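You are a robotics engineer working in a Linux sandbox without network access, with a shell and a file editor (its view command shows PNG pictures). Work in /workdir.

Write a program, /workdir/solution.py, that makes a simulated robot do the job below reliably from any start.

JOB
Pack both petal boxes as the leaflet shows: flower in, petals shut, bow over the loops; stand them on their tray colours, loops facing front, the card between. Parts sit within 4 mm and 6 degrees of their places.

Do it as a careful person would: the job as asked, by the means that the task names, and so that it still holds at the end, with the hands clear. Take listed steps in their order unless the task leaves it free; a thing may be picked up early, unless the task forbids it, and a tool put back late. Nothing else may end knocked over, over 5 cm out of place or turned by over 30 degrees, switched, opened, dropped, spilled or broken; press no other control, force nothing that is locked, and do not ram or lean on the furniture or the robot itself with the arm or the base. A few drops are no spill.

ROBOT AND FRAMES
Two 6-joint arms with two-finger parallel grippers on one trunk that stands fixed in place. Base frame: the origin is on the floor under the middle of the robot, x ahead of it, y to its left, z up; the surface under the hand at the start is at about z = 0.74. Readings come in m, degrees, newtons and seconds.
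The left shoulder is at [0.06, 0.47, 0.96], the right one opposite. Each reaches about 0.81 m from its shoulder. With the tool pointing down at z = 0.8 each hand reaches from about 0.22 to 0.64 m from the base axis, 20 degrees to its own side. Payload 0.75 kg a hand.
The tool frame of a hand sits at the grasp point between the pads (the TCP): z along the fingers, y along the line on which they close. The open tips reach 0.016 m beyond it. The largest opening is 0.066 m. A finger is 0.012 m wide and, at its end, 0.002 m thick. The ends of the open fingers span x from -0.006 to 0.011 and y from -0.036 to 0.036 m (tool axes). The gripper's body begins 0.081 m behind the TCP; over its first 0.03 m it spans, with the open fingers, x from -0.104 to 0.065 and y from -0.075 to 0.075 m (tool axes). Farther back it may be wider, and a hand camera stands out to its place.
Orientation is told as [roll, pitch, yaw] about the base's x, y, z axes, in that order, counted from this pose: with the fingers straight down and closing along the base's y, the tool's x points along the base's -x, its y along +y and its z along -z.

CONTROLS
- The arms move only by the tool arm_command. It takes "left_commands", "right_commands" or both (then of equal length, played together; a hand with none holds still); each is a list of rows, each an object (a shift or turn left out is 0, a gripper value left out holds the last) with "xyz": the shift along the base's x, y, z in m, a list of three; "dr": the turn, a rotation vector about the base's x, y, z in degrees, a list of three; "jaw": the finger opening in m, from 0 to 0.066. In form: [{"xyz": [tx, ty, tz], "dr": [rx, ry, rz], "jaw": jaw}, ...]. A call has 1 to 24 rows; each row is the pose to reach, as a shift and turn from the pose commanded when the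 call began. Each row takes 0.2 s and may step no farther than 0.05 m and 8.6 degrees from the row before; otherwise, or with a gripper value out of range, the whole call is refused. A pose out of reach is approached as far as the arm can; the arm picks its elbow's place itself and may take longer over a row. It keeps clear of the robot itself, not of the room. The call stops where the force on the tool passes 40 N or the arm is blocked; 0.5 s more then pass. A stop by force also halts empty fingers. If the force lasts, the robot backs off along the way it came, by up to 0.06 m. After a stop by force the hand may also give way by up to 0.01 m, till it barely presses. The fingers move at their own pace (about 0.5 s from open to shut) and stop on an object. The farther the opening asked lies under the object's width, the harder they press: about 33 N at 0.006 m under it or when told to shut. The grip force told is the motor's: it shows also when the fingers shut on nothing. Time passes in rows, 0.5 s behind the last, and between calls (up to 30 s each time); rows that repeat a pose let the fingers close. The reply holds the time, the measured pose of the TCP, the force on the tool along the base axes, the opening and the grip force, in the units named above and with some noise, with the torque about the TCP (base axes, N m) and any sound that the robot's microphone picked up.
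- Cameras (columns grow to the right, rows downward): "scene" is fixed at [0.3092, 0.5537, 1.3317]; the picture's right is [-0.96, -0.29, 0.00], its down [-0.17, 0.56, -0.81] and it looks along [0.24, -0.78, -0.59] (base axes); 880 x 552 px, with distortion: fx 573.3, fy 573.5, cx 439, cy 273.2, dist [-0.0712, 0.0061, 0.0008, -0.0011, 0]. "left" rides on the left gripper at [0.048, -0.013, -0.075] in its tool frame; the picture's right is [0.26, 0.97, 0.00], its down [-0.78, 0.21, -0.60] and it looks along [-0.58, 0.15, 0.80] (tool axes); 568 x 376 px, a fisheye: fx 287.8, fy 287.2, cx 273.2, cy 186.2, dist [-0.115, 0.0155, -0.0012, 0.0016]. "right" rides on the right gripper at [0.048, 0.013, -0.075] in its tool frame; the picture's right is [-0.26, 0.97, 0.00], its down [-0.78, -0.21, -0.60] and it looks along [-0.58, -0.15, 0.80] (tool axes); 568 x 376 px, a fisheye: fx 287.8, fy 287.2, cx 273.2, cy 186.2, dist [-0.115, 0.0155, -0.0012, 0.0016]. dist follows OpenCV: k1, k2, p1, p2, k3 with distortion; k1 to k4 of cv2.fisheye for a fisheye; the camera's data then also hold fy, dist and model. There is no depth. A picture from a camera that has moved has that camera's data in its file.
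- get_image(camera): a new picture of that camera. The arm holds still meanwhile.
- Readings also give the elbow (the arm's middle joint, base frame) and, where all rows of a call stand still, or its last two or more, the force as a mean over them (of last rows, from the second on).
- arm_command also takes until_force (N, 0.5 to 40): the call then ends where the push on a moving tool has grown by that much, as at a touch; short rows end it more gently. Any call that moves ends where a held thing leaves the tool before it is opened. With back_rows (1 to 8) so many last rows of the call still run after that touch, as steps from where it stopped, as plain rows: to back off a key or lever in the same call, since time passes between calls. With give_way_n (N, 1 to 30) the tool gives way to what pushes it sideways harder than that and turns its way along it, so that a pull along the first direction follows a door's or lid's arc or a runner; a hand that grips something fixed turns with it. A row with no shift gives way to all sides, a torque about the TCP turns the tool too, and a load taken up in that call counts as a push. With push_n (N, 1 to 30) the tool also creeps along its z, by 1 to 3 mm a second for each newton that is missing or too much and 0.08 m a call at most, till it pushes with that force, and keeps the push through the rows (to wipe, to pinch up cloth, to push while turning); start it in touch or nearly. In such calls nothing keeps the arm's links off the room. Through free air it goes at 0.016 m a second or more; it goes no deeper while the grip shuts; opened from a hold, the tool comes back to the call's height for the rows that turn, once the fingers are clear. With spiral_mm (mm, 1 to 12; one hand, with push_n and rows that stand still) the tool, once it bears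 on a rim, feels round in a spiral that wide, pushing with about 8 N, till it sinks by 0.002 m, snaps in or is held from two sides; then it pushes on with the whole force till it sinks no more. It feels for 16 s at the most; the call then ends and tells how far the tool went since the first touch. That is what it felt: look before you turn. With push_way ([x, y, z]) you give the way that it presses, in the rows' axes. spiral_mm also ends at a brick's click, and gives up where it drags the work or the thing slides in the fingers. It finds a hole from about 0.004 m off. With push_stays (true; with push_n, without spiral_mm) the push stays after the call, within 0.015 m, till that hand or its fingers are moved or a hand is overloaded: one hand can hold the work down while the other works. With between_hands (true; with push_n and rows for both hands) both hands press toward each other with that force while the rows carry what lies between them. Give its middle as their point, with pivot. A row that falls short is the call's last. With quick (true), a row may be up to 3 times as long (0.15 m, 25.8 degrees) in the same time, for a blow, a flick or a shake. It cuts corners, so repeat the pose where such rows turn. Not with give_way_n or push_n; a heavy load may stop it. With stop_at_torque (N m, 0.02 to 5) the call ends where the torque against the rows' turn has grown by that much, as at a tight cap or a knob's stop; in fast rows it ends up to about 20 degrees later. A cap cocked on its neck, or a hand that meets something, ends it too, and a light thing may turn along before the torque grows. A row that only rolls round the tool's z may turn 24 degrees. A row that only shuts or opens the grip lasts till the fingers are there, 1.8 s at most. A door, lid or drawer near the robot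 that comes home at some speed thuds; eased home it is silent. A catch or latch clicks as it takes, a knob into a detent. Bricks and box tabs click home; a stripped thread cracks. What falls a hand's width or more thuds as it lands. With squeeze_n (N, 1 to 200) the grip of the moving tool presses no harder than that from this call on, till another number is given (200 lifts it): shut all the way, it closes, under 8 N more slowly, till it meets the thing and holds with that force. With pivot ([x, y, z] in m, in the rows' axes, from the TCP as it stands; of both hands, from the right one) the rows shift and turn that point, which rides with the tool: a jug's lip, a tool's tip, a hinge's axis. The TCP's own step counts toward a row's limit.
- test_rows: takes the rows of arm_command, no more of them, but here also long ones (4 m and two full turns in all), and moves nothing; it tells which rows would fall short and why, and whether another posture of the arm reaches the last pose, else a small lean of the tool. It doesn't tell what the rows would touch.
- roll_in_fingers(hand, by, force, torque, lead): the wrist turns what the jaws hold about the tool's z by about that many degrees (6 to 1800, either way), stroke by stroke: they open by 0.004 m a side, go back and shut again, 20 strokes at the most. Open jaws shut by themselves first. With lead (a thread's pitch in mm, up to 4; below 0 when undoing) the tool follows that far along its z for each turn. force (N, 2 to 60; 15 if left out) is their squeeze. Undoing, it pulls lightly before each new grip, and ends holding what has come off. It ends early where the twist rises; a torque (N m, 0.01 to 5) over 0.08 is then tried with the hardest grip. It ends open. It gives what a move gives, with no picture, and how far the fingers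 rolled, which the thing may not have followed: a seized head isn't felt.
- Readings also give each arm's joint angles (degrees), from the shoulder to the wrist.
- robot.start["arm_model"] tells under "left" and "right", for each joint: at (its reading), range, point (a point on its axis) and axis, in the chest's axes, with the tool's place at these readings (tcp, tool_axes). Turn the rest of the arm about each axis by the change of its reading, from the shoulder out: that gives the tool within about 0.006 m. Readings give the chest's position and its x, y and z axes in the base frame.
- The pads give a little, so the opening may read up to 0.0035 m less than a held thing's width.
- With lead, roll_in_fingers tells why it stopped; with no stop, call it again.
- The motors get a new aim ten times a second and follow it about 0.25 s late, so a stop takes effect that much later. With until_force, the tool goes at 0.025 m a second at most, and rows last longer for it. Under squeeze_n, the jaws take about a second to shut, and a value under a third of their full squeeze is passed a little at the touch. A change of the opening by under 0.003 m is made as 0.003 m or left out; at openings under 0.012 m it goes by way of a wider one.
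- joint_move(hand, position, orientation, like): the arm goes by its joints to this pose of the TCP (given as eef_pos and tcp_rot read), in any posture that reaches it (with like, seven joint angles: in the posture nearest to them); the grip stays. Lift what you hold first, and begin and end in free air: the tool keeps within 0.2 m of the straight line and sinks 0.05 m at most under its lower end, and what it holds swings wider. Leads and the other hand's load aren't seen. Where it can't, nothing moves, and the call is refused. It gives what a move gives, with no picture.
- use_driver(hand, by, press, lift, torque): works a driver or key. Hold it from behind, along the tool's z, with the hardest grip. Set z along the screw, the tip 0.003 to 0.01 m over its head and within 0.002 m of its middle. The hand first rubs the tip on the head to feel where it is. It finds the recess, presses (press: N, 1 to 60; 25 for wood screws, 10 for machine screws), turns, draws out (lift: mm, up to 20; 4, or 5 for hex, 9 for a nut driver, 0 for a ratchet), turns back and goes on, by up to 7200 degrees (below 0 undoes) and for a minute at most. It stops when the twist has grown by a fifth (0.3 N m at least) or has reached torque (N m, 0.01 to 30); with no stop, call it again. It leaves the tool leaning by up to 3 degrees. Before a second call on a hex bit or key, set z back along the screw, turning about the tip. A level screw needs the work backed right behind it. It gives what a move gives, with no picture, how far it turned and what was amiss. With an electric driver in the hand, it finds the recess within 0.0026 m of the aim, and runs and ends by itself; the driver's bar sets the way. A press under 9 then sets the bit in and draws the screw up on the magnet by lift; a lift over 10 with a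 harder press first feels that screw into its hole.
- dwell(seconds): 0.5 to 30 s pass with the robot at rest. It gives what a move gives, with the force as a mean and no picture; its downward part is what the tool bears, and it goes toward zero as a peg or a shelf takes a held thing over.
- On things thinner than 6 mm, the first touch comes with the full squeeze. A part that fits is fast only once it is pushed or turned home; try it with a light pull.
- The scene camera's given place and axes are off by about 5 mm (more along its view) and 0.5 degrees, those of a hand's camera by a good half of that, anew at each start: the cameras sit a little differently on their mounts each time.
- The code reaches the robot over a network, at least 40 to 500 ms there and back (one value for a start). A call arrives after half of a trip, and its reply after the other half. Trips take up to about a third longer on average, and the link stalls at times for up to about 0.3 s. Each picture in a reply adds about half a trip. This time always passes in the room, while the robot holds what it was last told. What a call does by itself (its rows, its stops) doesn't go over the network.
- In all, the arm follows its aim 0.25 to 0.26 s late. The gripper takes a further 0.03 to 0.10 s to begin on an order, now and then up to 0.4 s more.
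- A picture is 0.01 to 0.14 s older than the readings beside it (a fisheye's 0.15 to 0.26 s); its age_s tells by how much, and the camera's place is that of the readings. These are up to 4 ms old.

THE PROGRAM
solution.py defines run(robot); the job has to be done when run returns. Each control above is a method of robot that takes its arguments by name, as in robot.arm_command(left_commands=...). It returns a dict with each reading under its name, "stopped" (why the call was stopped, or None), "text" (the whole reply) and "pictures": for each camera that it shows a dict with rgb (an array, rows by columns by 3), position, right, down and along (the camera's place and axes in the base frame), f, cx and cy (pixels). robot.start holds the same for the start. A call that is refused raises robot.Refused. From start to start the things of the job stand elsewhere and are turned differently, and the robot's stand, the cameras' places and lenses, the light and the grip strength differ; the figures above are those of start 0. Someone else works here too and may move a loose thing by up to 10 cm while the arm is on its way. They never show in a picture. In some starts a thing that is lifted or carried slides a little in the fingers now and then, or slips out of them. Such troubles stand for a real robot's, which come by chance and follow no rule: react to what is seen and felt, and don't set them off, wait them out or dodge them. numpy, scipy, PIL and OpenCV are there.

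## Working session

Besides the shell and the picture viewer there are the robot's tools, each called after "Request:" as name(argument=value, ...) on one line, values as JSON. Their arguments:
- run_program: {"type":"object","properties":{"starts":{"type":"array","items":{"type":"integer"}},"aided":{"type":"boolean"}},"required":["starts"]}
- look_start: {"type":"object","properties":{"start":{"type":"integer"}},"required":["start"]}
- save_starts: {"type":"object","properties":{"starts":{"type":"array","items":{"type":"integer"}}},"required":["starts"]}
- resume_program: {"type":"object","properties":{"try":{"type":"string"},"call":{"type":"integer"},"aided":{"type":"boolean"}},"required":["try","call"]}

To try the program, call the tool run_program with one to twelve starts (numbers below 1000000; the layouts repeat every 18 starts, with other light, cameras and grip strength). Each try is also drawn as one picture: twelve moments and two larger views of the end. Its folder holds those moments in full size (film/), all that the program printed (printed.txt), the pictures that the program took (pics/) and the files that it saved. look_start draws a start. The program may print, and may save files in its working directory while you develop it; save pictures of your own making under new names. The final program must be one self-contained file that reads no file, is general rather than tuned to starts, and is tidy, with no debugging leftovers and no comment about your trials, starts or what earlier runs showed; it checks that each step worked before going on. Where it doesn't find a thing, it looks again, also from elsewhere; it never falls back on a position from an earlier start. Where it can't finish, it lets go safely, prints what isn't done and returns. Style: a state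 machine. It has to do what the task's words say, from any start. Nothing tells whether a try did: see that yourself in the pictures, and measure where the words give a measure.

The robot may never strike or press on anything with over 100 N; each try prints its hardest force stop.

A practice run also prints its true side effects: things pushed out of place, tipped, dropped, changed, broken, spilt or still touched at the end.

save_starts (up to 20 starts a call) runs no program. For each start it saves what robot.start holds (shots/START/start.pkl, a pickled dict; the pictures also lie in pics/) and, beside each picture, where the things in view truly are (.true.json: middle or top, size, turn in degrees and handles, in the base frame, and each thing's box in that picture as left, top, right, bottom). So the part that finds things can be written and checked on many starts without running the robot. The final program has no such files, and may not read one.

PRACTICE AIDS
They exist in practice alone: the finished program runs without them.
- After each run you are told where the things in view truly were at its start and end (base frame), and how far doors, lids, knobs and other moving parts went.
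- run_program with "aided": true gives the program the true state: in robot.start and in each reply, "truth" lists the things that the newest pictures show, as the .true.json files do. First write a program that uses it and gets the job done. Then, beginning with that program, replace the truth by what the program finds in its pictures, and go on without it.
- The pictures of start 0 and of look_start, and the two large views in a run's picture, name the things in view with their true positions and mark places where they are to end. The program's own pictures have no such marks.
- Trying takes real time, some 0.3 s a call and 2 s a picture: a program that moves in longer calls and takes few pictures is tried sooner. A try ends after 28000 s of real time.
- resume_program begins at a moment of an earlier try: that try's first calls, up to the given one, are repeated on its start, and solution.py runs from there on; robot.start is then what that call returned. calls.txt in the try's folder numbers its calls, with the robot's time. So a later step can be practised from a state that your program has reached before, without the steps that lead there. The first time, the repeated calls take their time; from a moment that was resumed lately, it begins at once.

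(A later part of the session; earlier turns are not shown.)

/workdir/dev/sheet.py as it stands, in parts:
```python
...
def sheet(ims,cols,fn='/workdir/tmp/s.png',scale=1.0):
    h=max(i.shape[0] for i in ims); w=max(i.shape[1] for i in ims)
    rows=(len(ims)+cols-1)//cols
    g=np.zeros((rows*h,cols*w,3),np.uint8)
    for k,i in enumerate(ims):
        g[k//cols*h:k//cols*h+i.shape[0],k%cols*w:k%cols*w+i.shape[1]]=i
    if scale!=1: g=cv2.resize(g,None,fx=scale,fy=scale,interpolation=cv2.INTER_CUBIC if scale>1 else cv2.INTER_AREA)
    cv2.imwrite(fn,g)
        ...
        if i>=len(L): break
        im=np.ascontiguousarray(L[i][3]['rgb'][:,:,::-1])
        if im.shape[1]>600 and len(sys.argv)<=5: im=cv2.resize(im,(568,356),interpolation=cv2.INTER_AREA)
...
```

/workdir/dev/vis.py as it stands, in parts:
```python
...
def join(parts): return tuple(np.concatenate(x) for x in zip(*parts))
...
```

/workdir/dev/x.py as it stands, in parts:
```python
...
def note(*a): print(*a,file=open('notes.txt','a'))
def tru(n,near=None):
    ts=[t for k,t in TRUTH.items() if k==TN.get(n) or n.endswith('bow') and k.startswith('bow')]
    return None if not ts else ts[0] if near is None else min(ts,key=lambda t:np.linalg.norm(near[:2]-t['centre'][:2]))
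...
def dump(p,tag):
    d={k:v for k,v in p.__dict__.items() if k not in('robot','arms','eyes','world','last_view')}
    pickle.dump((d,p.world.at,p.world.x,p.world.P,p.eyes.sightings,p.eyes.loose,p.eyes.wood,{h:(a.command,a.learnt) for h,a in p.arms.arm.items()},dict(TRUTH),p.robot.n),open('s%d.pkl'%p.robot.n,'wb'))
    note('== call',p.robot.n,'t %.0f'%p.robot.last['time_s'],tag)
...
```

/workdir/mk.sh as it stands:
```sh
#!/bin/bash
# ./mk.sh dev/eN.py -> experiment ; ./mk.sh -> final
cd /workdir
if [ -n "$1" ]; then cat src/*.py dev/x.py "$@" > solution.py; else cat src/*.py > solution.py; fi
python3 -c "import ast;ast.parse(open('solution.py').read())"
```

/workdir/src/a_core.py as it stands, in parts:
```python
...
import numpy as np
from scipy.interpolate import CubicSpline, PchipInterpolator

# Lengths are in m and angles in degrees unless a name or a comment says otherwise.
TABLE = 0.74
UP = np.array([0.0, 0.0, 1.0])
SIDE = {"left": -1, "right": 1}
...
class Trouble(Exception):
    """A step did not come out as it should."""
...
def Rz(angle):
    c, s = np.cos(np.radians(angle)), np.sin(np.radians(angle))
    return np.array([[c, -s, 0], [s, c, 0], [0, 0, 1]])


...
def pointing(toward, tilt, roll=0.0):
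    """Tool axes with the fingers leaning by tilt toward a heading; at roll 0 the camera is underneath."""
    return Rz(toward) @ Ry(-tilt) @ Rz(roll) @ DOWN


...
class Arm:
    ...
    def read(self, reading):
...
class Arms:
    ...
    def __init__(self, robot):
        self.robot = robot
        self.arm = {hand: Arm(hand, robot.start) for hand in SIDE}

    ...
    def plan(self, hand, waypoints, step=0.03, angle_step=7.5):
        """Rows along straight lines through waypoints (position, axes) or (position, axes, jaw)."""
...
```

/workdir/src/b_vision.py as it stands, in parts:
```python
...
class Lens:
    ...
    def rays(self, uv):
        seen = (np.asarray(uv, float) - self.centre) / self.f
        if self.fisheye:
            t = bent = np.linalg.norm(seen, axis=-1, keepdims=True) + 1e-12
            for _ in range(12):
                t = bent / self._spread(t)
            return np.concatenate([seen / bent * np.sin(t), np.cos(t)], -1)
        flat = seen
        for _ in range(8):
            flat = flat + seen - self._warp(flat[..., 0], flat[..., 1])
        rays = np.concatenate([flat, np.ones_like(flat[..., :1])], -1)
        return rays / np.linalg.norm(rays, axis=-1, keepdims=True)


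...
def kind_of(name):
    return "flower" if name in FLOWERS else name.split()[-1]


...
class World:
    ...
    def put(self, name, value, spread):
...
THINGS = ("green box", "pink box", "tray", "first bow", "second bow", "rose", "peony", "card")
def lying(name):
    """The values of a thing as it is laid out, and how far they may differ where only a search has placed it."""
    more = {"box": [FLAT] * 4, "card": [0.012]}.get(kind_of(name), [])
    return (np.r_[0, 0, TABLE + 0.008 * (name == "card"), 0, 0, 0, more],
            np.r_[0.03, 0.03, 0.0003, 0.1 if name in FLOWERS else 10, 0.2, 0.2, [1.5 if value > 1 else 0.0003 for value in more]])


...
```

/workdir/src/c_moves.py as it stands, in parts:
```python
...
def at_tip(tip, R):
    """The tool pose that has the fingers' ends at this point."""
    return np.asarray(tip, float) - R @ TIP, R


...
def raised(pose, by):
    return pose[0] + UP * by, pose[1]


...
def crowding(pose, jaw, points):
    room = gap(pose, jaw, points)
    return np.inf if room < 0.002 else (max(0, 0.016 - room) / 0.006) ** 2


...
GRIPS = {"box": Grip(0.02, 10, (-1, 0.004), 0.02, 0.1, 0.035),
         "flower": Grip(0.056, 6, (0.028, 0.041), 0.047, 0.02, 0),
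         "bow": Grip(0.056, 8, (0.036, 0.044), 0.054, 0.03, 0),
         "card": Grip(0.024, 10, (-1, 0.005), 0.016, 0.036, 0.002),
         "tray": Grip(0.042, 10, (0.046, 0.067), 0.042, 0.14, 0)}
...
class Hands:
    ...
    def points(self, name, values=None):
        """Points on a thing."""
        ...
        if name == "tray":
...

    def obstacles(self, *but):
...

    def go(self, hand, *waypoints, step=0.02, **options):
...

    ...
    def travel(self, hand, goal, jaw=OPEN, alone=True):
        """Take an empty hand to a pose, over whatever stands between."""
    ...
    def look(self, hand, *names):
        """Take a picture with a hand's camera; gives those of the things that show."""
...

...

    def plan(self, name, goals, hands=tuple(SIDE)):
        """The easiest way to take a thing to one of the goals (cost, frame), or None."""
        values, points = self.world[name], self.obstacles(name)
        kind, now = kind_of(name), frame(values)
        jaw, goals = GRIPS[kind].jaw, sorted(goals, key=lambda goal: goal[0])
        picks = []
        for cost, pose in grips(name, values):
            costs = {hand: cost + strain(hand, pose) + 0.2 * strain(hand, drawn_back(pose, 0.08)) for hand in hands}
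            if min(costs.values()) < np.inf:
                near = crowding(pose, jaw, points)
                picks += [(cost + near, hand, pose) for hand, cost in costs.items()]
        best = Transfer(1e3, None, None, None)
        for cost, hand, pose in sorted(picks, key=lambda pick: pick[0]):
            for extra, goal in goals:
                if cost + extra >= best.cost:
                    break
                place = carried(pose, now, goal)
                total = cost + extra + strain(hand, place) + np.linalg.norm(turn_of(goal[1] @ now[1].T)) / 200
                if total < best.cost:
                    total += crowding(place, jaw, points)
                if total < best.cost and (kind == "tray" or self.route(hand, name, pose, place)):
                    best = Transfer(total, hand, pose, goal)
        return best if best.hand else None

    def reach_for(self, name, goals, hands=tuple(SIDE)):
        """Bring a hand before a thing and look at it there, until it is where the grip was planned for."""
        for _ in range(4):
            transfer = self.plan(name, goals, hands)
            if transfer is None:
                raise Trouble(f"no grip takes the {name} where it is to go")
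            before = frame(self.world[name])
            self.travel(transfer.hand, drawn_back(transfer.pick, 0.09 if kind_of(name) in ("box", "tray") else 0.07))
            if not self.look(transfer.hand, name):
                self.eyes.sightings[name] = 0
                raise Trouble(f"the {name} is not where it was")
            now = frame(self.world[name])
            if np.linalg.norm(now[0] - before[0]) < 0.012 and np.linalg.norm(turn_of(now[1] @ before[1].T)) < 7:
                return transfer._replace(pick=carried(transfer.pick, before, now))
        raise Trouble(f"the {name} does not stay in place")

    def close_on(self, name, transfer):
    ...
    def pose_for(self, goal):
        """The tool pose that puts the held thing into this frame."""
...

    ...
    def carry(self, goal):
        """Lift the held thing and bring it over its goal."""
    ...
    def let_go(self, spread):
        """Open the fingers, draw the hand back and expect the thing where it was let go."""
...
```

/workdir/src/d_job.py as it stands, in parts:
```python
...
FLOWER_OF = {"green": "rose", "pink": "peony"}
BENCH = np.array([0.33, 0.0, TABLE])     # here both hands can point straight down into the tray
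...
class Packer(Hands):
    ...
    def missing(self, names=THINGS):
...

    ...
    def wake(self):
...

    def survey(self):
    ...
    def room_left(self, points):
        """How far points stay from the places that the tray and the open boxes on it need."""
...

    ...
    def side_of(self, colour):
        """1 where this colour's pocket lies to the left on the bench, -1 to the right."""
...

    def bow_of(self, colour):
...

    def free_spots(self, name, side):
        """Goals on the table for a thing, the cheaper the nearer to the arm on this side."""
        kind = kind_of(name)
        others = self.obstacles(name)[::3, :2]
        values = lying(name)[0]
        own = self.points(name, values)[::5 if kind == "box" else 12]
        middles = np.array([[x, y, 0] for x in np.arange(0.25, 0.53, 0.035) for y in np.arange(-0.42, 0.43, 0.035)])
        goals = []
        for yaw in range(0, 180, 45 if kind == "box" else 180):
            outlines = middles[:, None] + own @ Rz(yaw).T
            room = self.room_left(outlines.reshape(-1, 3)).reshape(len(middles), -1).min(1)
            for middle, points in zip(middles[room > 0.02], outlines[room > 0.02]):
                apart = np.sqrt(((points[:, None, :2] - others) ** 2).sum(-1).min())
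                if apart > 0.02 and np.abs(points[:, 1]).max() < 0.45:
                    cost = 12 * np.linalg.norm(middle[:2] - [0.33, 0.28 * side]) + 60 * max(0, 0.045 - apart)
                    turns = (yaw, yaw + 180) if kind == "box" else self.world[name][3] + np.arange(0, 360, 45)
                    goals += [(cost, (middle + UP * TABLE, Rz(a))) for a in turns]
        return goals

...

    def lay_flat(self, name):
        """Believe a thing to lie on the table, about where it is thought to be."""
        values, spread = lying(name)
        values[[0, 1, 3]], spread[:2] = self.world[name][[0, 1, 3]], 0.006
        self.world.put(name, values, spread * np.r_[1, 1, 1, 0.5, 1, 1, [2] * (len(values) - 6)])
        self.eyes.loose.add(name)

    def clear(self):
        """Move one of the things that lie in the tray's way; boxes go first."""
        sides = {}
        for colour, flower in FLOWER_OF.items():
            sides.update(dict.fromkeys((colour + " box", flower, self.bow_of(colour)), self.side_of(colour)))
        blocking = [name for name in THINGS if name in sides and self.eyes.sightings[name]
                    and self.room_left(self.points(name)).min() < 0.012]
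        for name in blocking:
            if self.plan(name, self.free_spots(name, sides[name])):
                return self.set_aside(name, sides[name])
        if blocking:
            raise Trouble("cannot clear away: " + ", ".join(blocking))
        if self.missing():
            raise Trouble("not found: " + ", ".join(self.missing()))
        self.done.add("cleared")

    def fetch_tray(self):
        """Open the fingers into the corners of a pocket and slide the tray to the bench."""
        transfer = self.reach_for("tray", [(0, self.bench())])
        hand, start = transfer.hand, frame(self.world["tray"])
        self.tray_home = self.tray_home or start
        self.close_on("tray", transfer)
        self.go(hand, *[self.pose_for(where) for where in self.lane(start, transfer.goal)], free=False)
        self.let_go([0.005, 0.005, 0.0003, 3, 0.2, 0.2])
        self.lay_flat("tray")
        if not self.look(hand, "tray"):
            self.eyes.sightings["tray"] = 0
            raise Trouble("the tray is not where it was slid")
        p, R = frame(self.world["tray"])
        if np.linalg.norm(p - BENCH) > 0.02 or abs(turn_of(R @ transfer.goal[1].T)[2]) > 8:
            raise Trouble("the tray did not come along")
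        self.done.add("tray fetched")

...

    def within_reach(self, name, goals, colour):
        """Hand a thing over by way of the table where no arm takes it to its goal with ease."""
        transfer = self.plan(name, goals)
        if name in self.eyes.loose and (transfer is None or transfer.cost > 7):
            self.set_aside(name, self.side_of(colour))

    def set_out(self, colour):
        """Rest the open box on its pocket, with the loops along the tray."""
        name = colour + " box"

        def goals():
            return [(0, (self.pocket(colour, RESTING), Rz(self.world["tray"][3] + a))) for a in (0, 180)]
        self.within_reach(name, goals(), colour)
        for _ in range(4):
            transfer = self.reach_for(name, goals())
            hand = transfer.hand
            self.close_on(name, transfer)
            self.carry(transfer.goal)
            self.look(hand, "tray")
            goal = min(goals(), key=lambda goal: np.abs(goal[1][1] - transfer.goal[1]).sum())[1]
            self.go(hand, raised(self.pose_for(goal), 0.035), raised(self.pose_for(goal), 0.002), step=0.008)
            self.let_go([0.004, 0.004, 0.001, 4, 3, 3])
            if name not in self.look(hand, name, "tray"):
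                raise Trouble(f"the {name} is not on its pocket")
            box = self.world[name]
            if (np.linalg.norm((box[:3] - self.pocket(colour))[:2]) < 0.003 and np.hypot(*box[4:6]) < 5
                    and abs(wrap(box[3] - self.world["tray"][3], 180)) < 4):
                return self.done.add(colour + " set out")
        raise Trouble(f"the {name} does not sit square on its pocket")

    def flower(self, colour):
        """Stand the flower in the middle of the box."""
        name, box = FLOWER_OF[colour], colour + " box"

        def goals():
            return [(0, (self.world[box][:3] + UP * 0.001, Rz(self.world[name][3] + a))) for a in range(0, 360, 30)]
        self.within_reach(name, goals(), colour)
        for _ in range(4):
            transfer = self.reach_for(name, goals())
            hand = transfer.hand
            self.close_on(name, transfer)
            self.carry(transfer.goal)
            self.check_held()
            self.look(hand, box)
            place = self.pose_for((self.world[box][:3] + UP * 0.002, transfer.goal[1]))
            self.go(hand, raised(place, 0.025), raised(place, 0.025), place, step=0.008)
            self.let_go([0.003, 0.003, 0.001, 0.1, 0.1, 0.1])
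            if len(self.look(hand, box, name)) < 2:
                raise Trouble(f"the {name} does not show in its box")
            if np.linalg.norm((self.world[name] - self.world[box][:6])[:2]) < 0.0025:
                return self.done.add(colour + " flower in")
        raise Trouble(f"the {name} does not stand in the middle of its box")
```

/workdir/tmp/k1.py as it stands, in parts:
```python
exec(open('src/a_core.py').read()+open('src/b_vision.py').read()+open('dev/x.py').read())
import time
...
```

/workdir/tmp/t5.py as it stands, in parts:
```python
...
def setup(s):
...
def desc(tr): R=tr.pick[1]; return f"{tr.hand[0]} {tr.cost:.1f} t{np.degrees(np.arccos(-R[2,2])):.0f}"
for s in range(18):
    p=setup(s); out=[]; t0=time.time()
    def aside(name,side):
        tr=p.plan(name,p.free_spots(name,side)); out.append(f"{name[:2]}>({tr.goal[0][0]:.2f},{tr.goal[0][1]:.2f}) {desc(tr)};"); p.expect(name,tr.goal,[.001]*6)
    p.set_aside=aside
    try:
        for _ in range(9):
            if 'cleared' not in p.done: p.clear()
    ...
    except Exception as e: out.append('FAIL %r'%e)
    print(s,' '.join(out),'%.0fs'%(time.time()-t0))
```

View /workdir/tmp/s.png

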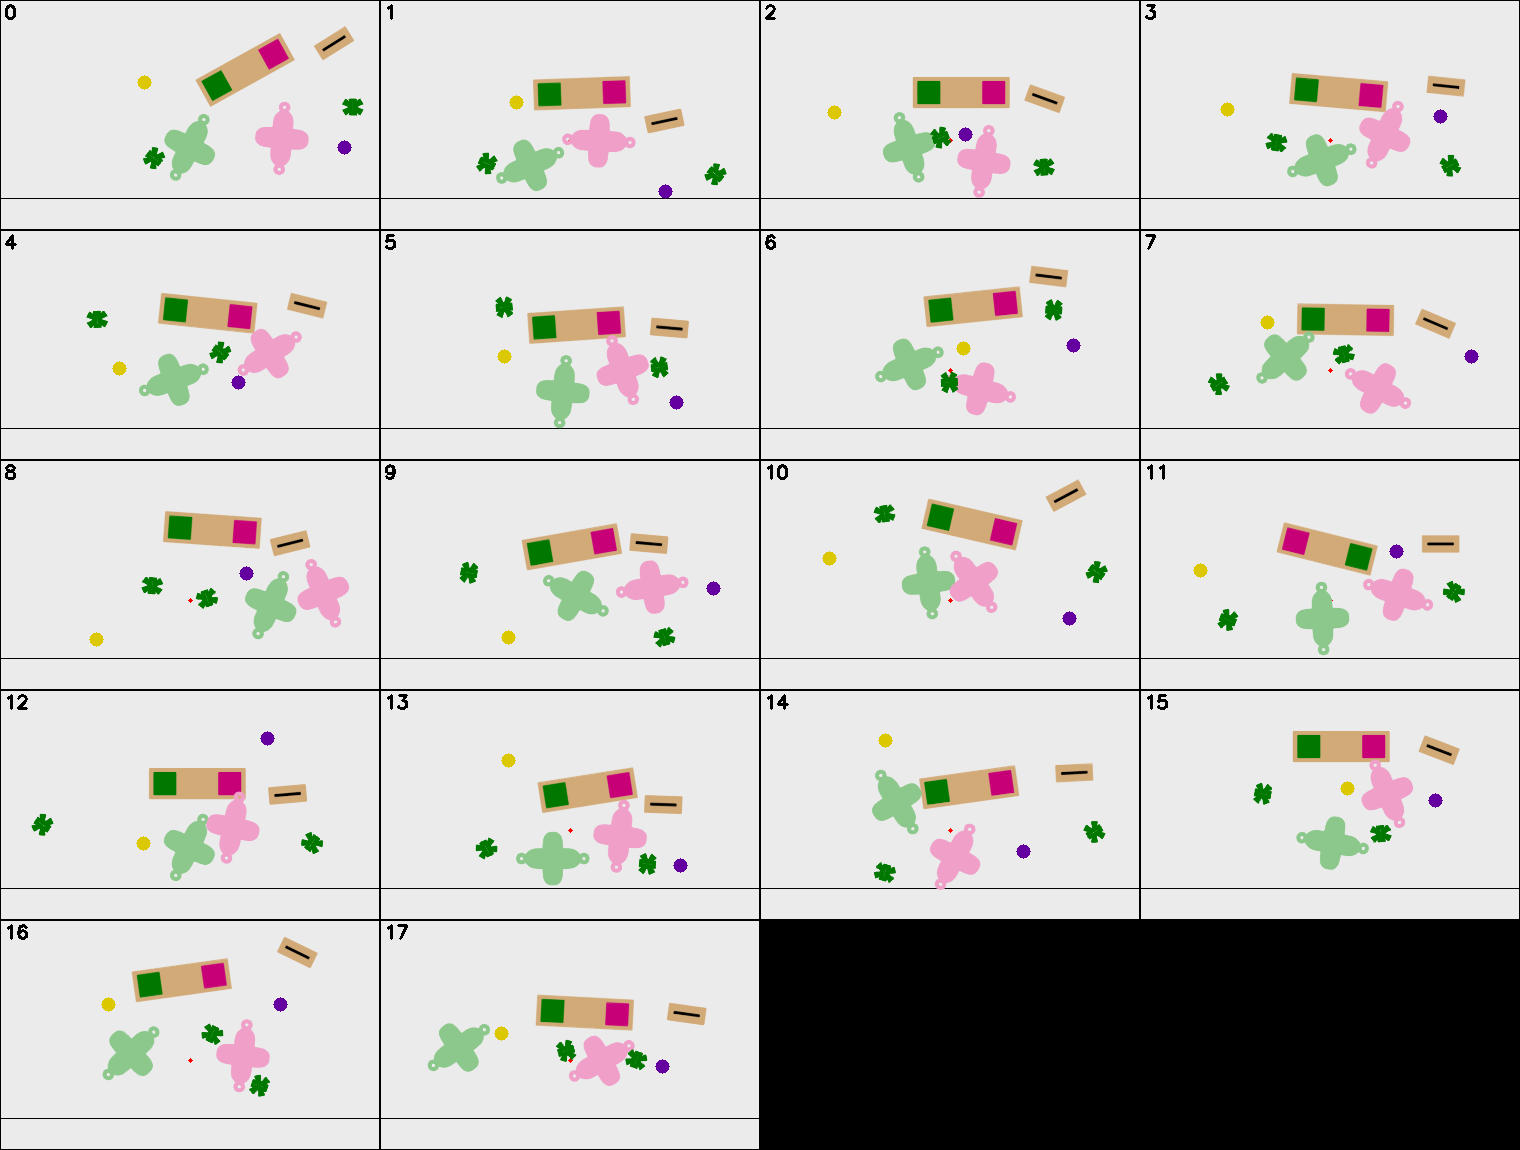

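```bash
cd /workdir && python3 - <<'E'
s=open('src/d_job.py').read()
a=s.index("    def free_spots("); b=s.index("    def lay_flat(")
s=s[:a]+'''    def free_spots(self, name, toward, in_lane=False):
        """Goals on the table for a thing, the cheaper the nearer to a point."""
        kind, now = kind_of(name), self.world[name]
        others = cKDTree(self.obstacles(name)[:, :2])
        own = self.points(name, lying(name)[0])[::7]
        middles = np.array([[x, y, TABLE] for x in np.arange(0.25, 0.56, 0.025) for y in np.arange(-0.425, 0.43, 0.025)])
        away = np.linalg.norm(middles[:, :2] - toward, axis=1)
        goals = []
        for yaw in range(0, 180, 45 if kind == "box" else 180):
            outlines = (middles[:, None] + own @ Rz(yaw).T) * [1, 1, 0]
            apart = others.query(outlines[..., :2])[0].min(1)
            free = (apart > 0.018) & (np.abs(outlines[..., 1]).max(1) < 0.465)
            if in_lane:
                free &= away < np.linalg.norm(now[:2] - toward) - 0.05
            else:
                free &= self.room_left(outlines.reshape(-1, 3)).reshape(len(middles), -1).min(1) > 0.024
            costs = 12 * away + 60 * np.maximum(0, 0.045 - apart)
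            turns = (yaw, yaw + 180) if kind == "box" else now[3] + np.arange(0, 360, 45)
            goals += [(cost, (middle, Rz(a))) for cost, middle in zip(costs[free], middles[free]) for a in turns]
        return goals

    def set_aside(self, name, goals):
        transfer = self.reach_for(name, goals)
        self.close_on(name, transfer)
        self.carry(transfer.goal)
        self.go(transfer.hand, raised(self.pose_for(transfer.goal), 0.001), step=0.01)
        self.let_go([0.005, 0.005, 0.0003, 4, 0.2, 0.2])
        self.lay_flat(name)
        if not self.look(transfer.hand, name):
            self.eyes.sightings[name] = 0
            raise Trouble(f"the {name} is not where it was put")

'''+s[b:]
a=s.index("    def clear("); b=s.index("    def fetch_tray(")
s=s[:a]+'''    def ways_to_clear(self, blocking, bays):
        """Moves that make way, as (thing, goals, the most it may cost), the most useful first."""
        boxes = [name for name in blocking if kind_of(name) == "box"]
        small = [name for name in bays if kind_of(name) != "box" and self.eyes.sightings[name]]
        for name in boxes:
            yield name, self.free_spots(name, bays[name]), 6
        for box in boxes:
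            for name in small:
                if np.linalg.norm(self.world[name][:2] - bays[box]) < 0.11:
                    yield name, [goal for goal in self.free_spots(name, bays[box] * 1.3)
                                 if np.linalg.norm(goal[1][0][:2] - bays[box]) > 0.135], 12
            yield box, self.free_spots(box, bays[box], in_lane=True), 12
        for name in blocking:
            yield name, self.free_spots(name, bays[name]), np.inf

    def bay(self, colour):
        """About where things wait for the arm that packs this box."""
        return np.array([0.3, 0.3 * self.side_of(colour)])

    def clear(self):
        """Move one of the things that lie in the tray's way."""
        bays = {name: self.bay(colour) for colour, flower in FLOWER_OF.items()
                for name in (colour + " box", flower, self.bow_of(colour))}
        blocking = [name for name in THINGS if name in bays and self.eyes.sightings[name]
                    and self.room_left(self.points(name)).min() < 0.012]
        for name, goals, limit in self.ways_to_clear(blocking, bays):
            transfer = self.plan(name, goals)
            if transfer and transfer.cost < limit:
                return self.set_aside(name, goals)
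        if blocking:
            raise Trouble("cannot clear away: " + ", ".join(blocking))
        if self.missing():
            raise Trouble("not found: " + ", ".join(self.missing()))
        self.done.add("cleared")

'''+s[b:]
s=s.replace("self.set_aside(name, self.side_of(colour))","self.set_aside(name, self.free_spots(name, self.bay(colour)))")
open('src/d_job.py','w').write(s)
s=open('src/a_core.py').read()
s=s.replace("PchipInterpolator\n","PchipInterpolator\nfrom scipy.spatial import cKDTree\n",1); open('src/a_core.py','w').write(s)
s=open('src/c_moves.py').read()
s=s.replace("total += crowding(place, jaw, points)","total += crowding(place, GRIPS[kind].release, points)")
s=s.replace("(max(0, 0.016 - room) / 0.006) ** 2","(max(0, 0.012 - room) / 0.004) ** 2")
open('src/c_moves.py','w').write(s)
s=open('tmp/t5.py').read()
s=s.replace("def aside(name,side):","def aside(name,goals):").replace("p.free_spots(name,side)","goals")
s=s.replace("for s in range(18):\n    p=setup(s); out=[]; t0=time.time()","""PERT=len(sys.argv)>1; rng=np.random.default_rng(int(sys.argv[1]) if PERT else 0)
for s in range(18):
    p=setup(s); out=[]; t0=time.time()
    while PERT:
        n=THINGS[rng.integers(7)]; v=p.world[n]; v[:2]+=Rz(rng.uniform(0,360))[:2,0]*rng.uniform(.04,.1); v[3]+=rng.uniform(-15,15)
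        if v[0]>.23 and v[0]<.6 and cKDTree(p.obstacles(n)[:,:2]).query(p.points(n,v)[:,:2])[0].min()>.008: p.world.put(n,v,lying(n)[1]); out.append('['+n+']'); break""")
s=s.replace("print(s,' '.join(out),","if not PERT or 'FAIL' in out[-1] or sum('>' in o for o in out)>6: print(s,' '.join(out),").replace("range(9)","range(12)")
open('tmp/t5.py','w').write(s)
E
python3 tmp/t5.py | sed 's/ t[0-9]*//g; s/0\.\([0-9][0-9]\)/.\1/g' & (python3 tmp/t5.py 1 > tmp/o1; python3 tmp/t5.py 2 >> tmp/o1) ; wait; echo; sed 's/ t[0-9]*//g; s/0\.\([0-9][0-9]\)/.\1/g' tmp/o1
```

```text
0 gr>(.30,.30) l 0.1; pi>(.30,-.30) r 0.0; fi>(.30,.43) l 1.5; TRAY r 1.6 gB l 0.8 F l 1.8 pB r 1.0 F r 2.8 W l 0.7 W r 0.6 C r 3.1 1s
1 gr>(.30,.38) l 1.0; pi>(.55,-.35) r 3.3; TRAY r 0.2 gB l 0.8 F l 1.4 pB r 0.8 F r 3.2 W l 0.8 W r 1.1 C r 0.4 1s
2 gr>(.30,.30) l 0.3; pi>(.35,-.37) r 1.4; fi>(.30,.43) l 1.9; pe>(.38,-.25) r 1.6; TRAY r 0.2 gB l 0.8 F l 1.4 pB r 1.0 F r 2.9 W l 1.0 W r 0.5 C r 0.3 1s
3 gr>(.30,.30) l 0.7; se>(.40,-.40) r 0.2; pi>(.30,-.30) r 0.4; fi>(.30,.43) l 1.6; TRAY r 0.2 gB l 0.8 F l 1.4 pB r 0.8 F r 2.8 W l 0.7 W r 0.8 C r 0.3 1s
4 gr>(.30,.30) l 0.9; pi>(.30,-.30) r 0.5; se>(.40,-.40) r 1.8; ro>(.40,.23) l 1.5; pe>(.40,-.22) r 1.5; TRAY r 0.3 gB l 1.0 F l 1.4 pB r 1.0 F r 2.9 W l 0.5 W r 1.1 C r 0.3 1s
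5 gr>(.30,.30) l 0.0; pi>(.35,-.37) r 1.9; ro>(.40,.23) l 1.5; TRAY r 0.3 gB l 1.0 F l 1.4 pB r 1.0 F r 2.8 W l 1.3 W r 0.9 C r 0.3 1s
6 gr>(.30,.30) l 0.3; pi>(.30,-.30) r 0.2; fi>(.30,.43) l 1.9; ro>(.43,.30) l 3.6; TRAY r 0.9 gB l 0.8 F l 1.4 pB r 0.8 F r 2.8 W l 0.9 W r 0.9 C r 3.2 1s
7 gr>(.45,.33) l 1.9; pi>(.30,-.30) r 0.1; se>(.30,-.42) r 2.2; TRAY r 0.2 gB l 0.8 F l 1.4 pB r 0.8 F r 2.8 W l 1.1 W r 0.7 C r 0.3 1s
8 ro>(.40,.40) l 0.2; gr>(.25,.15) r 2.4; gr>(.30,.30) l 0.0; fi>(.43,.23) l 1.8; se>(.28,-.27) r 0.5; pe>(.40,-.22) r 1.5; TRAY r 0.8 gB l 1.0 F l 1.4 pB r 0.9 F r 2.9 W l 0.5 W r 0.6 C r 0.4 1s
9 gr>(.30,.30) l 0.8; pi>(.38,-.27) r 1.6; TRAY l 0.8 gB l 0.8 F l 1.4 pB r 0.8 F r 2.8 W l 0.9 W r 0.6 C r 0.3 1s
10 gr>(.30,.30) l 0.0; pi>(.43,-.27) r 2.5; TRAY r 0.9 gB l 1.0 F l 1.4 pB r 1.0 F r 2.8 fi>(.30,.30) l 7.1; W l 0.5 W r 1.1 C r 6.8 1s
11 gr>(.25,-.32) r 1.4; fi>(.38,.43) l 0.5; pi>(.25,.15) r 2.4; pi>(.30,.30) l 0.0; TRAY r 0.7 gB r 0.6 F l 3.7 pB l 1.0 F r 4.9 W r 0.6 W l 0.8 C r 0.3 1s
12 gr>(.30,.30) l 0.1; pi>(.25,-.27) r 2.2; ro>(.40,.23) l 1.5; TRAY r 0.3 gB l 1.0 F l 1.4 pB r 1.0 F r 5.4 W l 0.7 W r 0.6 C r 0.3 0s
13 gr>(.30,.38) l 1.9; pi>(.35,-.37) r 2.0; se>(.25,-.22) r 1.1; TRAY r 0.3 gB l 0.8 F l 1.7 pB r 1.0 F r 2.8 W l 0.6 W r 1.0 C r 0.3 1s
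14 gr>(.33,.30) l 0.5; pi>(.25,-.32) r 1.1; pe>(.35,-.25) r 0.8; TRAY r 0.2 gB l 1.0 F l 3.4 pB r 1.0 F r 2.9 W l 0.6 W r 0.8 C r 0.3 1s
15 gr>(.30,.30) l 2.8; pi>(.30,-.30) r 0.1; se>(.30,-.42) r 1.6; ro>(.40,.38) l 5.1; TRAY r 2.6 gB l 1.0 F l 1.4 pB r 0.8 F r 2.8 W l 0.9 W r 0.6 C r 0.5 1s
16 gr>(.30,.30) l 0.0; pi>(.30,-.32) r 0.6; fi>(.45,-.17) r 6.3; se>(.43,-.32) r 1.6; TRAY l 1.6 gB l 0.8 F l 1.4 pB r 0.8 F r 2.8 W r 2.3 W r 1.0 C r 3.5 1s
17 pi>(.33,-.37) r 1.4; fi>(.28,.33) l 2.0; se>(.25,-.25) r 0.8; TRAY r 0.2 gB l 0.8 F l 1.4 pB r 0.8 F r 2.8 W l 1.0 W r 0.6 C r 0.3 0s
```

```bash
cd /workdir && python3 - <<'E'
s=open('src/c_moves.py').read()
s=s.replace('''    def plan(self, name, goals, hands=tuple(SIDE)):
        """The easiest way to take a thing to one of the goals (cost, frame), or None."""
        values, points = self.world[name], self.obstacles(name)''','''    def plan(self, name, goals, *hosts):
        """The easiest way to take a thing to one of the goals (cost, frame), or None; hosts are to receive it."""
        values, points = self.world[name], self.obstacles(name, *hosts)''').replace("for hand in hands}","for hand in SIDE}")
s=s.replace("def reach_for(self, name, goals, hands=tuple(SIDE)):","def reach_for(self, name, goals, *hosts):").replace("self.plan(name, goals, hands)","self.plan(name, goals, *hosts)")
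open('src/c_moves.py','w').write(s)
s=open('src/d_job.py').read()
s=s.replace('''    def within_reach(self, name, goals, colour):''','''    def within_reach(self, name, goals, colour):''').replace("        transfer = self.plan(name, goals)\n        if name in self.eyes.loose","        transfer = self.plan(name, goals, colour + \" box\")\n        if name in self.eyes.loose")
a=s.index("    def flower(")
s=s[:a]+s[a:].replace("self.reach_for(name, goals())","self.reach_for(name, goals(), box)")
open('src/d_job.py','w').write(s)
s=open('dev/sheet.py').read()
s=s.replace("im=np.ascontiguousarray(L[i][3]['rgb'][:,:,::-1])","im=L[i][3]['rgb']; im=np.ascontiguousarray((cv2.imdecode(im,1) if im.ndim<3 else im)[:,:,::-1])")
open('dev/sheet.py','w').write(s)
E
cat > dev/e26.py <<'E'
def main(p):
    p.wake(); p.survey(); note({n:(p.eyes.sightings[n],np.round((p.world[n][:2]-tru(n,p.world[n])['centre'][:2])*1e3)) for n in THINGS if tru(n)},p.world['left'],p.world['right']); dump(p,'surveyed')
    for _ in range(10):
        if 'cleared' not in p.done: p.clear(); dump(p,'clear')
    p.fetch_tray(); dump(p,'tray')
    for h,s in SIDE.items():
        p.travel(h,at_tip(BENCH+UP*.09,pointing(90*s,10))); p.look(h,'tray')
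    c='green'
    p.set_out(c); dump(p,'set out'); p.flower(c); dump(p,'flower')
E
./mk.sh dev/e26.py
```

```text
(no output)
```

Request:
run_program(starts=[9,11,15], aided=true)

```text
start 9: the program ran to its end; ended at 121 s after 49 calls; force stops 0; side effects: none; picture: runs/026_start9/film.png
truly, at the start (base frame, m): wooden favour tray middle [0.51, -0.004, 0.749], turned -80.0 degrees; green favour box middle [0.374, -0.015, 0.74], turned 61.0 degrees; yellow wax rose middle [0.258, 0.172, 0.755], turned -19.0 degrees; ribbon bow middle [0.438, 0.282, 0.746], turned 169.0 degrees; pink favour box middle [0.398, -0.227, 0.74], turned 99.0 degrees; purple wax peony middle [0.394, -0.398, 0.75], turned -135.0 degrees; ribbon bow middle [0.259, -0.261, 0.746], turned 107.0 degrees; greeting card middle [0.519, -0.218, 0.773], turned -95.0 degrees; pink box front loop petal middle [0.407, -0.283, 0.757], turned to 72.1 degrees (shut 0.0, open 70.0); pink box left petal middle [0.348, -0.235, 0.752], turned to 72.2 degrees (shut 0.0, open 70.0); pink box right petal middle [0.448, -0.219, 0.752], turned to 72.2 degrees (shut 0.0, open 70.0); pink box back loop petal middle [0.389, -0.171, 0.757], turned to 72.1 degrees (shut 0.0, open 70.0); card holder middle [0.519, -0.218, 0.75], turned -95.0 degrees; green box left petal middle [0.33, 0.009, 0.752], turned to 72.2 degrees (shut 0.0, open 70.0); green box back loop petal middle [0.401, 0.035, 0.757], turned to 72.1 degrees (shut 0.0, open 70.0); green box front loop petal middle [0.346, -0.065, 0.757], turned to 72.1 degrees (shut 0.0, open 70.0)
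truly, at the end (base frame, m): wooden favour tray middle [0.51, -0.004, 0.749], turned -80.0 degrees; green favour box middle [0.299, 0.299, 0.74], turned 135.0 degrees; yellow wax rose middle [0.258, 0.172, 0.755], turned -19.0 degrees; ribbon bow middle [0.438, 0.282, 0.746], turned 169.0 degrees; pink favour box middle [0.369, -0.28, 0.74], turned 45.0 degrees; purple wax peony middle [0.394, -0.398, 0.75], turned -135.0 degrees; ribbon bow middle [0.259, -0.261, 0.746], turned 107.0 degrees; greeting card middle [0.519, -0.218, 0.773], turned -95.0 degrees; green box front loop petal middle [0.339, 0.258, 0.758], turned to 71.5 degrees (shut 0.0, open 70.0); pink box front loop petal middle [0.329, -0.32, 0.758], turned to 71.3 degrees (shut 0.0, open 70.0); pink box right petal middle [0.404, -0.316, 0.752], turned to 72.7 degrees (shut 0.0, open 70.0); green box left petal middle [0.264, 0.264, 0.754], turned to 67.3 degrees (shut 0.0, open 70.0); pink box left petal middle [0.334, -0.245, 0.753], turned to 69.2 degrees (shut 0.0, open 70.0); green box right petal middle [0.335, 0.334, 0.752], turned to 72.7 degrees (shut 0.0, open 70.0); favour box leaflet middle [0.726, -0.101, 0.873], turned -93.0 degrees; pink box back loop petal middle [0.409, -0.24, 0.758], turned to 71.4 degrees (shut 0.0, open 70.0)
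truly, parts that move: pink box front loop petal turns from 0 (shut) to 70 (open) degrees: 72.1 at the start, 71.3 to 72.1 on the way, 71.3 at the end; pink box left petal turns from 0 (shut) to 70 (open) degrees: 72.2 at the start, 68.5 to 84 on the way, 69.2 at the end; pink box right petal turns from 0 (shut) to 70 (open) degrees: 72.2 at the start, 72.2 to 72.7 on the way, 72.7 at the end; pink box back loop petal turns from 0 (shut) to 70 (open) degrees: 72.1 at the start, 71.4 to 72.1 on the way, 71.4 at the end; green box left petal turns from 0 (shut) to 70 (open) degrees: 72.2 at the start, 66.9 to 84 on the way, 67.3 at the end; green box back loop petal turns from 0 (shut) to 70 (open) degrees: 72.1 at the start, 71.6 to 72.1 on the way, 71.6 at the end; green box front loop petal turns from 0 (shut) to 70 (open) degrees: 72.1 at the start, 71.5 to 72.1 on the way, 71.5 at the end; green box right petal turns from 0 (shut) to 70 (open) degrees: 72.2 at the start, 72.2 to 72.7 on the way, 72.7 at the end
ine 1431, in run
    try: main(p)
         ~~~~^^^
  File "solution.py", line 1438, in main
    p.fetch_tray(); dump(p,'tray')
    ~~~~~~~~~~~~^^
  File "solution.py", line 1298, in fetch_tray
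    transfer = self.reach_for("tray", [(0, self.bench())])
  File "solution.py", line 1070, in reach_for
    raise Trouble(f"the {name} is not where it was")
<run_path>.Trouble: the tray is not where it was

start 11: the program ran to its end; ended at 157 s after 71 calls; force stops 0; side effects: none; picture: runs/026_start11/film.png
truly, at the start (base frame, m): wooden favour tray middle [0.504, 0.009, 0.749], turned 76.0 degrees; green favour box middle [0.311, 0.022, 0.74], turned -178.0 degrees; yellow wax rose middle [0.442, 0.359, 0.755], turned 98.0 degrees; ribbon bow middle [0.307, 0.285, 0.746], turned 158.0 degrees; pink favour box middle [0.377, -0.188, 0.74], turned -109.0 degrees; purple wax peony middle [0.497, -0.184, 0.75], turned 145.0 degrees; ribbon bow middle [0.385, -0.343, 0.746], turned -123.0 degrees; greeting card middle [0.518, -0.306, 0.773], turned -90.0 degrees; green box right petal middle [0.309, 0.072, 0.752], turned to 72.2 degrees (shut 0.0, open 70.0); green box front loop petal middle [0.368, 0.024, 0.757], turned to 72.1 degrees (shut 0.0, open 70.0); pink box right petal middle [0.329, -0.172, 0.752], turned to 72.2 degrees (shut 0.0, open 70.0); pink box front loop petal middle [0.395, -0.135, 0.757], turned to 72.1 degrees (shut 0.0, open 70.0); pink box back loop petal middle [0.358, -0.242, 0.757], turned to 72.1 degrees (shut 0.0, open 70.0); pink box left petal middle [0.424, -0.205, 0.752], turned to 72.2 degrees (shut 0.0, open 70.0); green box left petal middle [0.313, -0.028, 0.752], turned to 72.2 degrees (shut 0.0, open 70.0); green box back loop petal middle [0.254, 0.02, 0.757], turned to 72.1 degrees (shut 0.0, open 70.0)
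truly, at the end (base frame, m): wooden favour tray middle [0.504, 0.009, 0.749], turned 76.0 degrees; green favour box middle [0.254, -0.328, 0.74], turned -90.0 degrees; yellow wax rose middle [0.442, 0.359, 0.755], turned 98.0 degrees; ribbon bow middle [0.379, 0.423, 0.746], turned 158.0 degrees; pink favour box middle [0.306, 0.297, 0.74], turned -180.0 degrees; purple wax peony middle [0.497, -0.184, 0.75], turned 145.0 degrees; ribbon bow middle [0.385, -0.343, 0.746], turned -123.0 degrees; greeting card middle [0.518, -0.306, 0.773], turned -90.0 degrees; pink box right petal middle [0.306, 0.347, 0.753], turned to 68.3 degrees (shut 0.0, open 70.0); pink box back loop petal middle [0.256, 0.297, 0.766], turned to 53.8 degrees (shut 0.0, open 70.0); pink box front loop petal middle [0.362, 0.297, 0.758], turned to 71.1 degrees (shut 0.0, open 70.0); pink box left petal middle [0.306, 0.247, 0.753], turned to 69.6 degrees (shut 0.0, open 70.0); green wax tablet middle [0.359, 0.575, 0.785], turned -90.0 degrees; green box back loop petal middle [0.254, -0.384, 0.758], turned to 71.3 degrees (shut 0.0, open 70.0); brass finial middle [0.239, 0.58, 0.755], turned -90.0 degrees; green box left petal middle [0.303, -0.327, 0.753], turned to 68.7 degrees (shut 0.0, open 70.0)
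truly, parts that move: green box right petal turns from 0 (shut) to 70 (open) degrees: 72.2 at the start, 72.2 to 72.8 on the way, 72.8 at the end; green box front loop petal turns from 0 (shut) to 70 (open) degrees: 72.1 at the start, 71.3 to 72.1 on the way, 71.3 at the end; pink box right petal turns from 0 (shut) to 70 (open) degrees: 72.2 at the start, 67.8 to 84 on the way, 68.3 at the end; pink box front loop petal turns from 0 (shut) to 70 (open) degrees: 72.1 at the start, 71.1 to 72.1 on the way, 71.1 at the end; pink box back loop petal turns from 0 (shut) to 70 (open) degrees: 72.1 at the start, 53.8 to 72.1 on the way, 53.8 at the end; pink box left petal turns from 0 (shut) to 70 (open) degrees: 72.2 at the start, 68.5 to 84 on the way, 69.6 at the end; green box left petal turns from 0 (shut) to 70 (open) degrees: 72.2 at the start, 67.5 to 84 on the way, 68.7 at the end; green box back loop petal turns from 0 (shut) to 70 (open) degrees: 72.1 at the start, 71.3 to 72.1 on the way, 71.3 at the end
Traceback (most recent call last):
  File "solution.py", line 1431, in run
    try: main(p)
         ~~~~^^^
  File "solution.py", line 1437, in main
    if 'cleared' not in p.done: p.clear(); dump(p,'clear')
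                                ~~~~~~~^^
  File "solution.py", line 1293, in clear
    raise Trouble("not found: " + ", ".join(self.missing()))
<run_path>.Trouble: not found: second bow

start 15: the program ran to its end; ended at 61 s after 25 calls; force stops 0; side effects: none; picture: runs/026_start15/film.png
truly, at the start (base frame, m): wooden favour tray middle [0.594, -0.03, 0.749], turned -90.0 degrees; green favour box middle [0.326, -0.006, 0.74], turned -100.0 degrees; yellow wax rose middle [0.476, -0.049, 0.755], turned 175.0 degrees; ribbon bow middle [0.463, 0.188, 0.746], turned -11.0 degrees; pink favour box middle [0.463, -0.158, 0.74], turned -157.0 degrees; purple wax peony middle [0.443, -0.294, 0.75], turned -14.0 degrees; ribbon bow middle [0.352, -0.14, 0.746], turned -84.0 degrees; greeting card middle [0.584, -0.302, 0.773], turned -111.0 degrees; pink box left petal middle [0.482, -0.205, 0.752], turned to 72.2 degrees (shut 0.0, open 70.0); card holder middle [0.584, -0.302, 0.75], turned -111.0 degrees; pink box back loop petal middle [0.411, -0.18, 0.757], turned to 72.1 degrees (shut 0.0, open 70.0); green box front loop petal middle [0.335, 0.05, 0.757], turned to 72.1 degrees (shut 0.0, open 70.0); pink box front loop petal middle [0.515, -0.136, 0.757], turned to 72.1 degrees (shut 0.0, open 70.0); green box right petal middle [0.276, 0.002, 0.752], turned to 72.2 degrees (shut 0.0, open 70.0); green box left petal middle [0.376, -0.015, 0.752], turned to 72.2 degrees (shut 0.0, open 70.0); pink box right petal middle [0.444, -0.112, 0.752], turned to 72.2 degrees (shut 0.0, open 70.0)
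truly, at the end (base frame, m): wooden favour tray middle [0.594, -0.03, 0.749], turned -90.0 degrees; green favour box middle [0.326, -0.006, 0.74], turned -100.0 degrees; yellow wax rose middle [0.476, -0.049, 0.755], turned 175.0 degrees; ribbon bow middle [0.463, 0.188, 0.746], turned -11.0 degrees; pink favour box middle [0.463, -0.158, 0.74], turned -157.0 degrees; purple wax peony middle [0.443, -0.294, 0.75], turned -14.0 degrees; ribbon bow middle [0.352, -0.14, 0.746], turned -84.0 degrees; greeting card middle [0.584, -0.302, 0.773], turned -111.0 degrees; green box right petal middle [0.276, 0.002, 0.752], turned to 72.2 degrees (shut 0.0, open 70.0); green box back loop petal middle [0.316, -0.062, 0.757], turned to 72.1 degrees (shut 0.0, open 70.0); green box front loop petal middle [0.335, 0.05, 0.757], turned to 72.1 degrees (shut 0.0, open 70.0); green box left petal middle [0.376, -0.015, 0.752], turned to 72.2 degrees (shut 0.0, open 70.0); pink box right petal middle [0.444, -0.112, 0.752], turned to 72.2 degrees (shut 0.0, open 70.0); pink box back loop petal middle [0.411, -0.18, 0.757], turned to 72.1 degrees (shut 0.0, open 70.0); pink box front loop petal middle [0.515, -0.136, 0.757], turned to 72.1 degrees (shut 0.0, open 70.0); pink box left petal middle [0.482, -0.205, 0.752], turned to 72.2 degrees (shut 0.0, open 70.0)
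truly, parts that move: pink box left petal turns from 0 (shut) to 70 (open) degrees: 72.2 at the start, 72.2 to 72.2 on the way, 72.2 at the end; pink box back loop petal turns from 0 (shut) to 70 (open) degrees: 72.1 at the start, 72.1 to 72.1 on the way, 72.1 at the end; green box front loop petal turns from 0 (shut) to 70 (open) degrees: 72.1 at the start, 72.1 to 72.1 on the way, 72.1 at the end; pink box front loop petal turns from 0 (shut) to 70 (open) degrees: 72.1 at the start, 72.1 to 72.1 on the way, 72.1 at the end; green box right petal turns from 0 (shut) to 70 (open) degrees: 72.2 at the start, 72.2 to 72.2 on the way, 72.2 at the end; green box left petal turns from 0 (shut) to 70 (open) degrees: 72.2 at the start, 72.2 to 72.2 on the way, 72.2 at the end; pink box right petal turns from 0 (shut) to 70 (open) degrees: 72.2 at the start, 72.2 to 72.2 on the way, 72.2 at the end; green box back loop petal turns from 0 (shut) to 70 (open) degrees: 72.1 at the start, 72.1 to 72.1 on the way, 72.1 at the end
 self.close_on(name, transfer)
    ~~~~~~~~~~~~~^^^^^^^^^^^^^^^^
  File "solution.py", line 1080, in close_on
    self.go(hand, transfer.pick, step=0.008)
    ~~~~~~~^^^^^^^^^^^^^^^^^^^^^^^^^^^^^^^^^
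  File "solution.py", line 977, in go
    raise Trouble(f"the {hand} hand was stopped: {stop}")
<run_path>.Trouble: the left hand was stopped: left hand out of reach, approached as far as the arm can
```

```bash
cd /workdir && wc -l src/*.py && for s in 9 11 15; do echo "--- $s"; grep -v '^  File\|^    \|^Trace' runs/026_start$s/notes.txt | sed 's/np.float64//g; s/array//g; s/  */ /g' | cut -c1-260; done
```

```text
  281 src/a_core.py
  558 src/b_vision.py
  297 src/c_moves.py
  230 src/d_job.py
 1366 total
--- 9
{'green box': (8, ([3., 6.])), 'pink box': (7, ([5., 5.])), 'tray': (10, ([3., 6.])), 'first bow': (6, ([4., 3.])), 'second bow': (4, ([0., 6.])), 'rose': (5, ([1., 3.])), 'peony': (4, ([6., 5.])), 'card': (6, ([6., 6.]))} [ 0.56 0.21 -0.26 -3.65 0.46 1.04] [-
== call 20 t 50 surveyed
 c23 l green box: fit 100 sight 100 sur 0 [377.1 -9.4 740.2 61.6 0.1 0. 72.1 72.1 72. 72. ] true [374 -15 740] yaw 61.0 tilt 0.0 [72.1, 72.2, 72.1, 72.2]
 c33 l green box: fit 100 sight 92 sur 3 [300.4 303.3 740. 135. -0. 0.1 71.7 67.7 72.1 73.3] true [299 299 740] yaw 135.0 tilt 0.0 [71.6, 67.3, 71.5, 72.7]
== call 33 t 83 clear
 c36 r pink box: fit 100 sight 99 sur 1 [ 403.7 -222.1 740.1 -80.7 -0. 0. 71.8 72.3 71.7 72.1] true [ 398 -227 740] yaw 99.0 tilt 0.0 [72.1, 72.2, 72.1, 72.2]
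 c46 r pink box: fit 100 sight 98 sur 1 [ 376.1 -275.9 740. -134.8 0. 0. 71.5 72.9 71.6 69.5] true [ 369 -280 740] yaw 45.0 tilt 0.0 [71.4, 69.2, 71.3, 72.7]
== call 46 t 112 clear
== call 46 t 112 clear
 c49 l tray: fit 100 sight 20 sur 0 [513.8 2.3 739.9 -79.7 -0.1 -0.1] true [510 -4 749] yaw -80.0 tilt 0.0 
<run_path>.Trouble: the tray is not where it was

--- 11
{'green box': (7, ([-4., 2.])), 'pink box': (6, ([-5., 1.])), 'tray': (8, ([-3., 2.])), 'first bow': (4, ([-2., 3.])), 'second bow': (1, ([-5., 4.])), 'rose': (4, ([-1., -1.])), 'peony': (5, ([-6., 2.])), 'card': (6, ([-4., -0.]))} [ 0.32 -0.25 0.1 -1.16 1.29 
== call 20 t 50 surveyed
 c22 r green box: fit 94 sight 69 sur 0 [307.1 23.9 740.1 2. 0. -0. 72. 71.4 72.2 72.4] true [311 22 740] yaw -178.0 tilt 0.0 [72.1, 72.2, 72.1, 72.2]
 c32 r green box: fit 98 sight 72 sur 1 [ 247. -326.1 740. 90. -0. -0. 72.1 72.1 72.2 68.8] true [ 254 -328 740] yaw -90.0 tilt 0.0 [71.3, 68.7, 71.3, 72.8]
== call 32 t 76 clear
 c35 l first bow: fit 80 sight 98 sur 2 [303.7 286.9 740.1 -23. -0. -0. ] true [307 285 746] yaw 158.0 tilt 0.0 
 c45 l first bow: fit 85 sight 99 sur 0 [375.1 424.8 740. -23.4 -0. -0. ] true [379 423 746] yaw 158.0 tilt 0.0 
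== call 45 t 100 clear
 c48 r pink box: fit 91 sight 70 sur 0 [ 371.4 -187.8 740.1 71. 0. -0. 71.8 72.4 72.2 72. ] true [ 377 -188 740] yaw -109.0 tilt 0.0 [72.1, 72.2, 72.1, 72.2]
 c58 r pink box: fit 77 sight 68 sur 0 [250.6 151.6 740. -0.4 -0. -0. 72.3 72.3 71.9 70.4] true [256 148 740] yaw 180.0 tilt 0.0 [53.8, 69.2, 71.3, 72.5]
== call 58 t 130 clear
 c61 l pink box: fit 99 sight 70 sur 1 [250. 150.1 740. -0.5 -0. 0. 71.3 72.9 71.7 70.1] true [256 148 740] yaw 180.0 tilt 0.0 [53.8, 69.2, 71.3, 72.5]
 c71 l pink box: fit 100 sight 79 sur 1 [300.5 298. 740. 0.1 0. 0. 71.3 69.2 71.8 71.6] true [306 297 740] yaw -180.0 tilt 0.0 [53.8, 69.6, 71.1, 68.3]
== call 71 t 157 clear
<run_path>.Trouble: not found: second bow

--- 15
{'green box': (8, ([ 0., -2.])), 'pink box': (8, ([ 2., -1.])), 'tray': (10, ([ 1., -0.])), 'first bow': (6, ([ 1., -2.])), 'second bow': (7, ([-1., 0.])), 'rose': (8, ([0., 1.])), 'peony': (4, ([ 5., -1.])), 'card': (7, ([ 5., -1.]))} [-1.03 0.06 -0.45 2.18 1
== call 20 t 46 surveyed
 c23 l green box: fit 100 sight 83 sur 1 [325.8 -8.1 740.2 81. 0. -0. 72.1 72.2 72.3 71.8] true [326 -6 740] yaw -100.0 tilt 0.0 [72.1, 72.2, 72.1, 72.2]
 call 25 stopped None {'left hand out of reach, approached as far as the arm can': "row 4 (row 4: the arm would meet the robot's body; short by 0.008 m and 0.0 degrees)"}
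<run_path>.Trouble: the left hand was stopped: left hand out of reach, approached as far as the arm can
```

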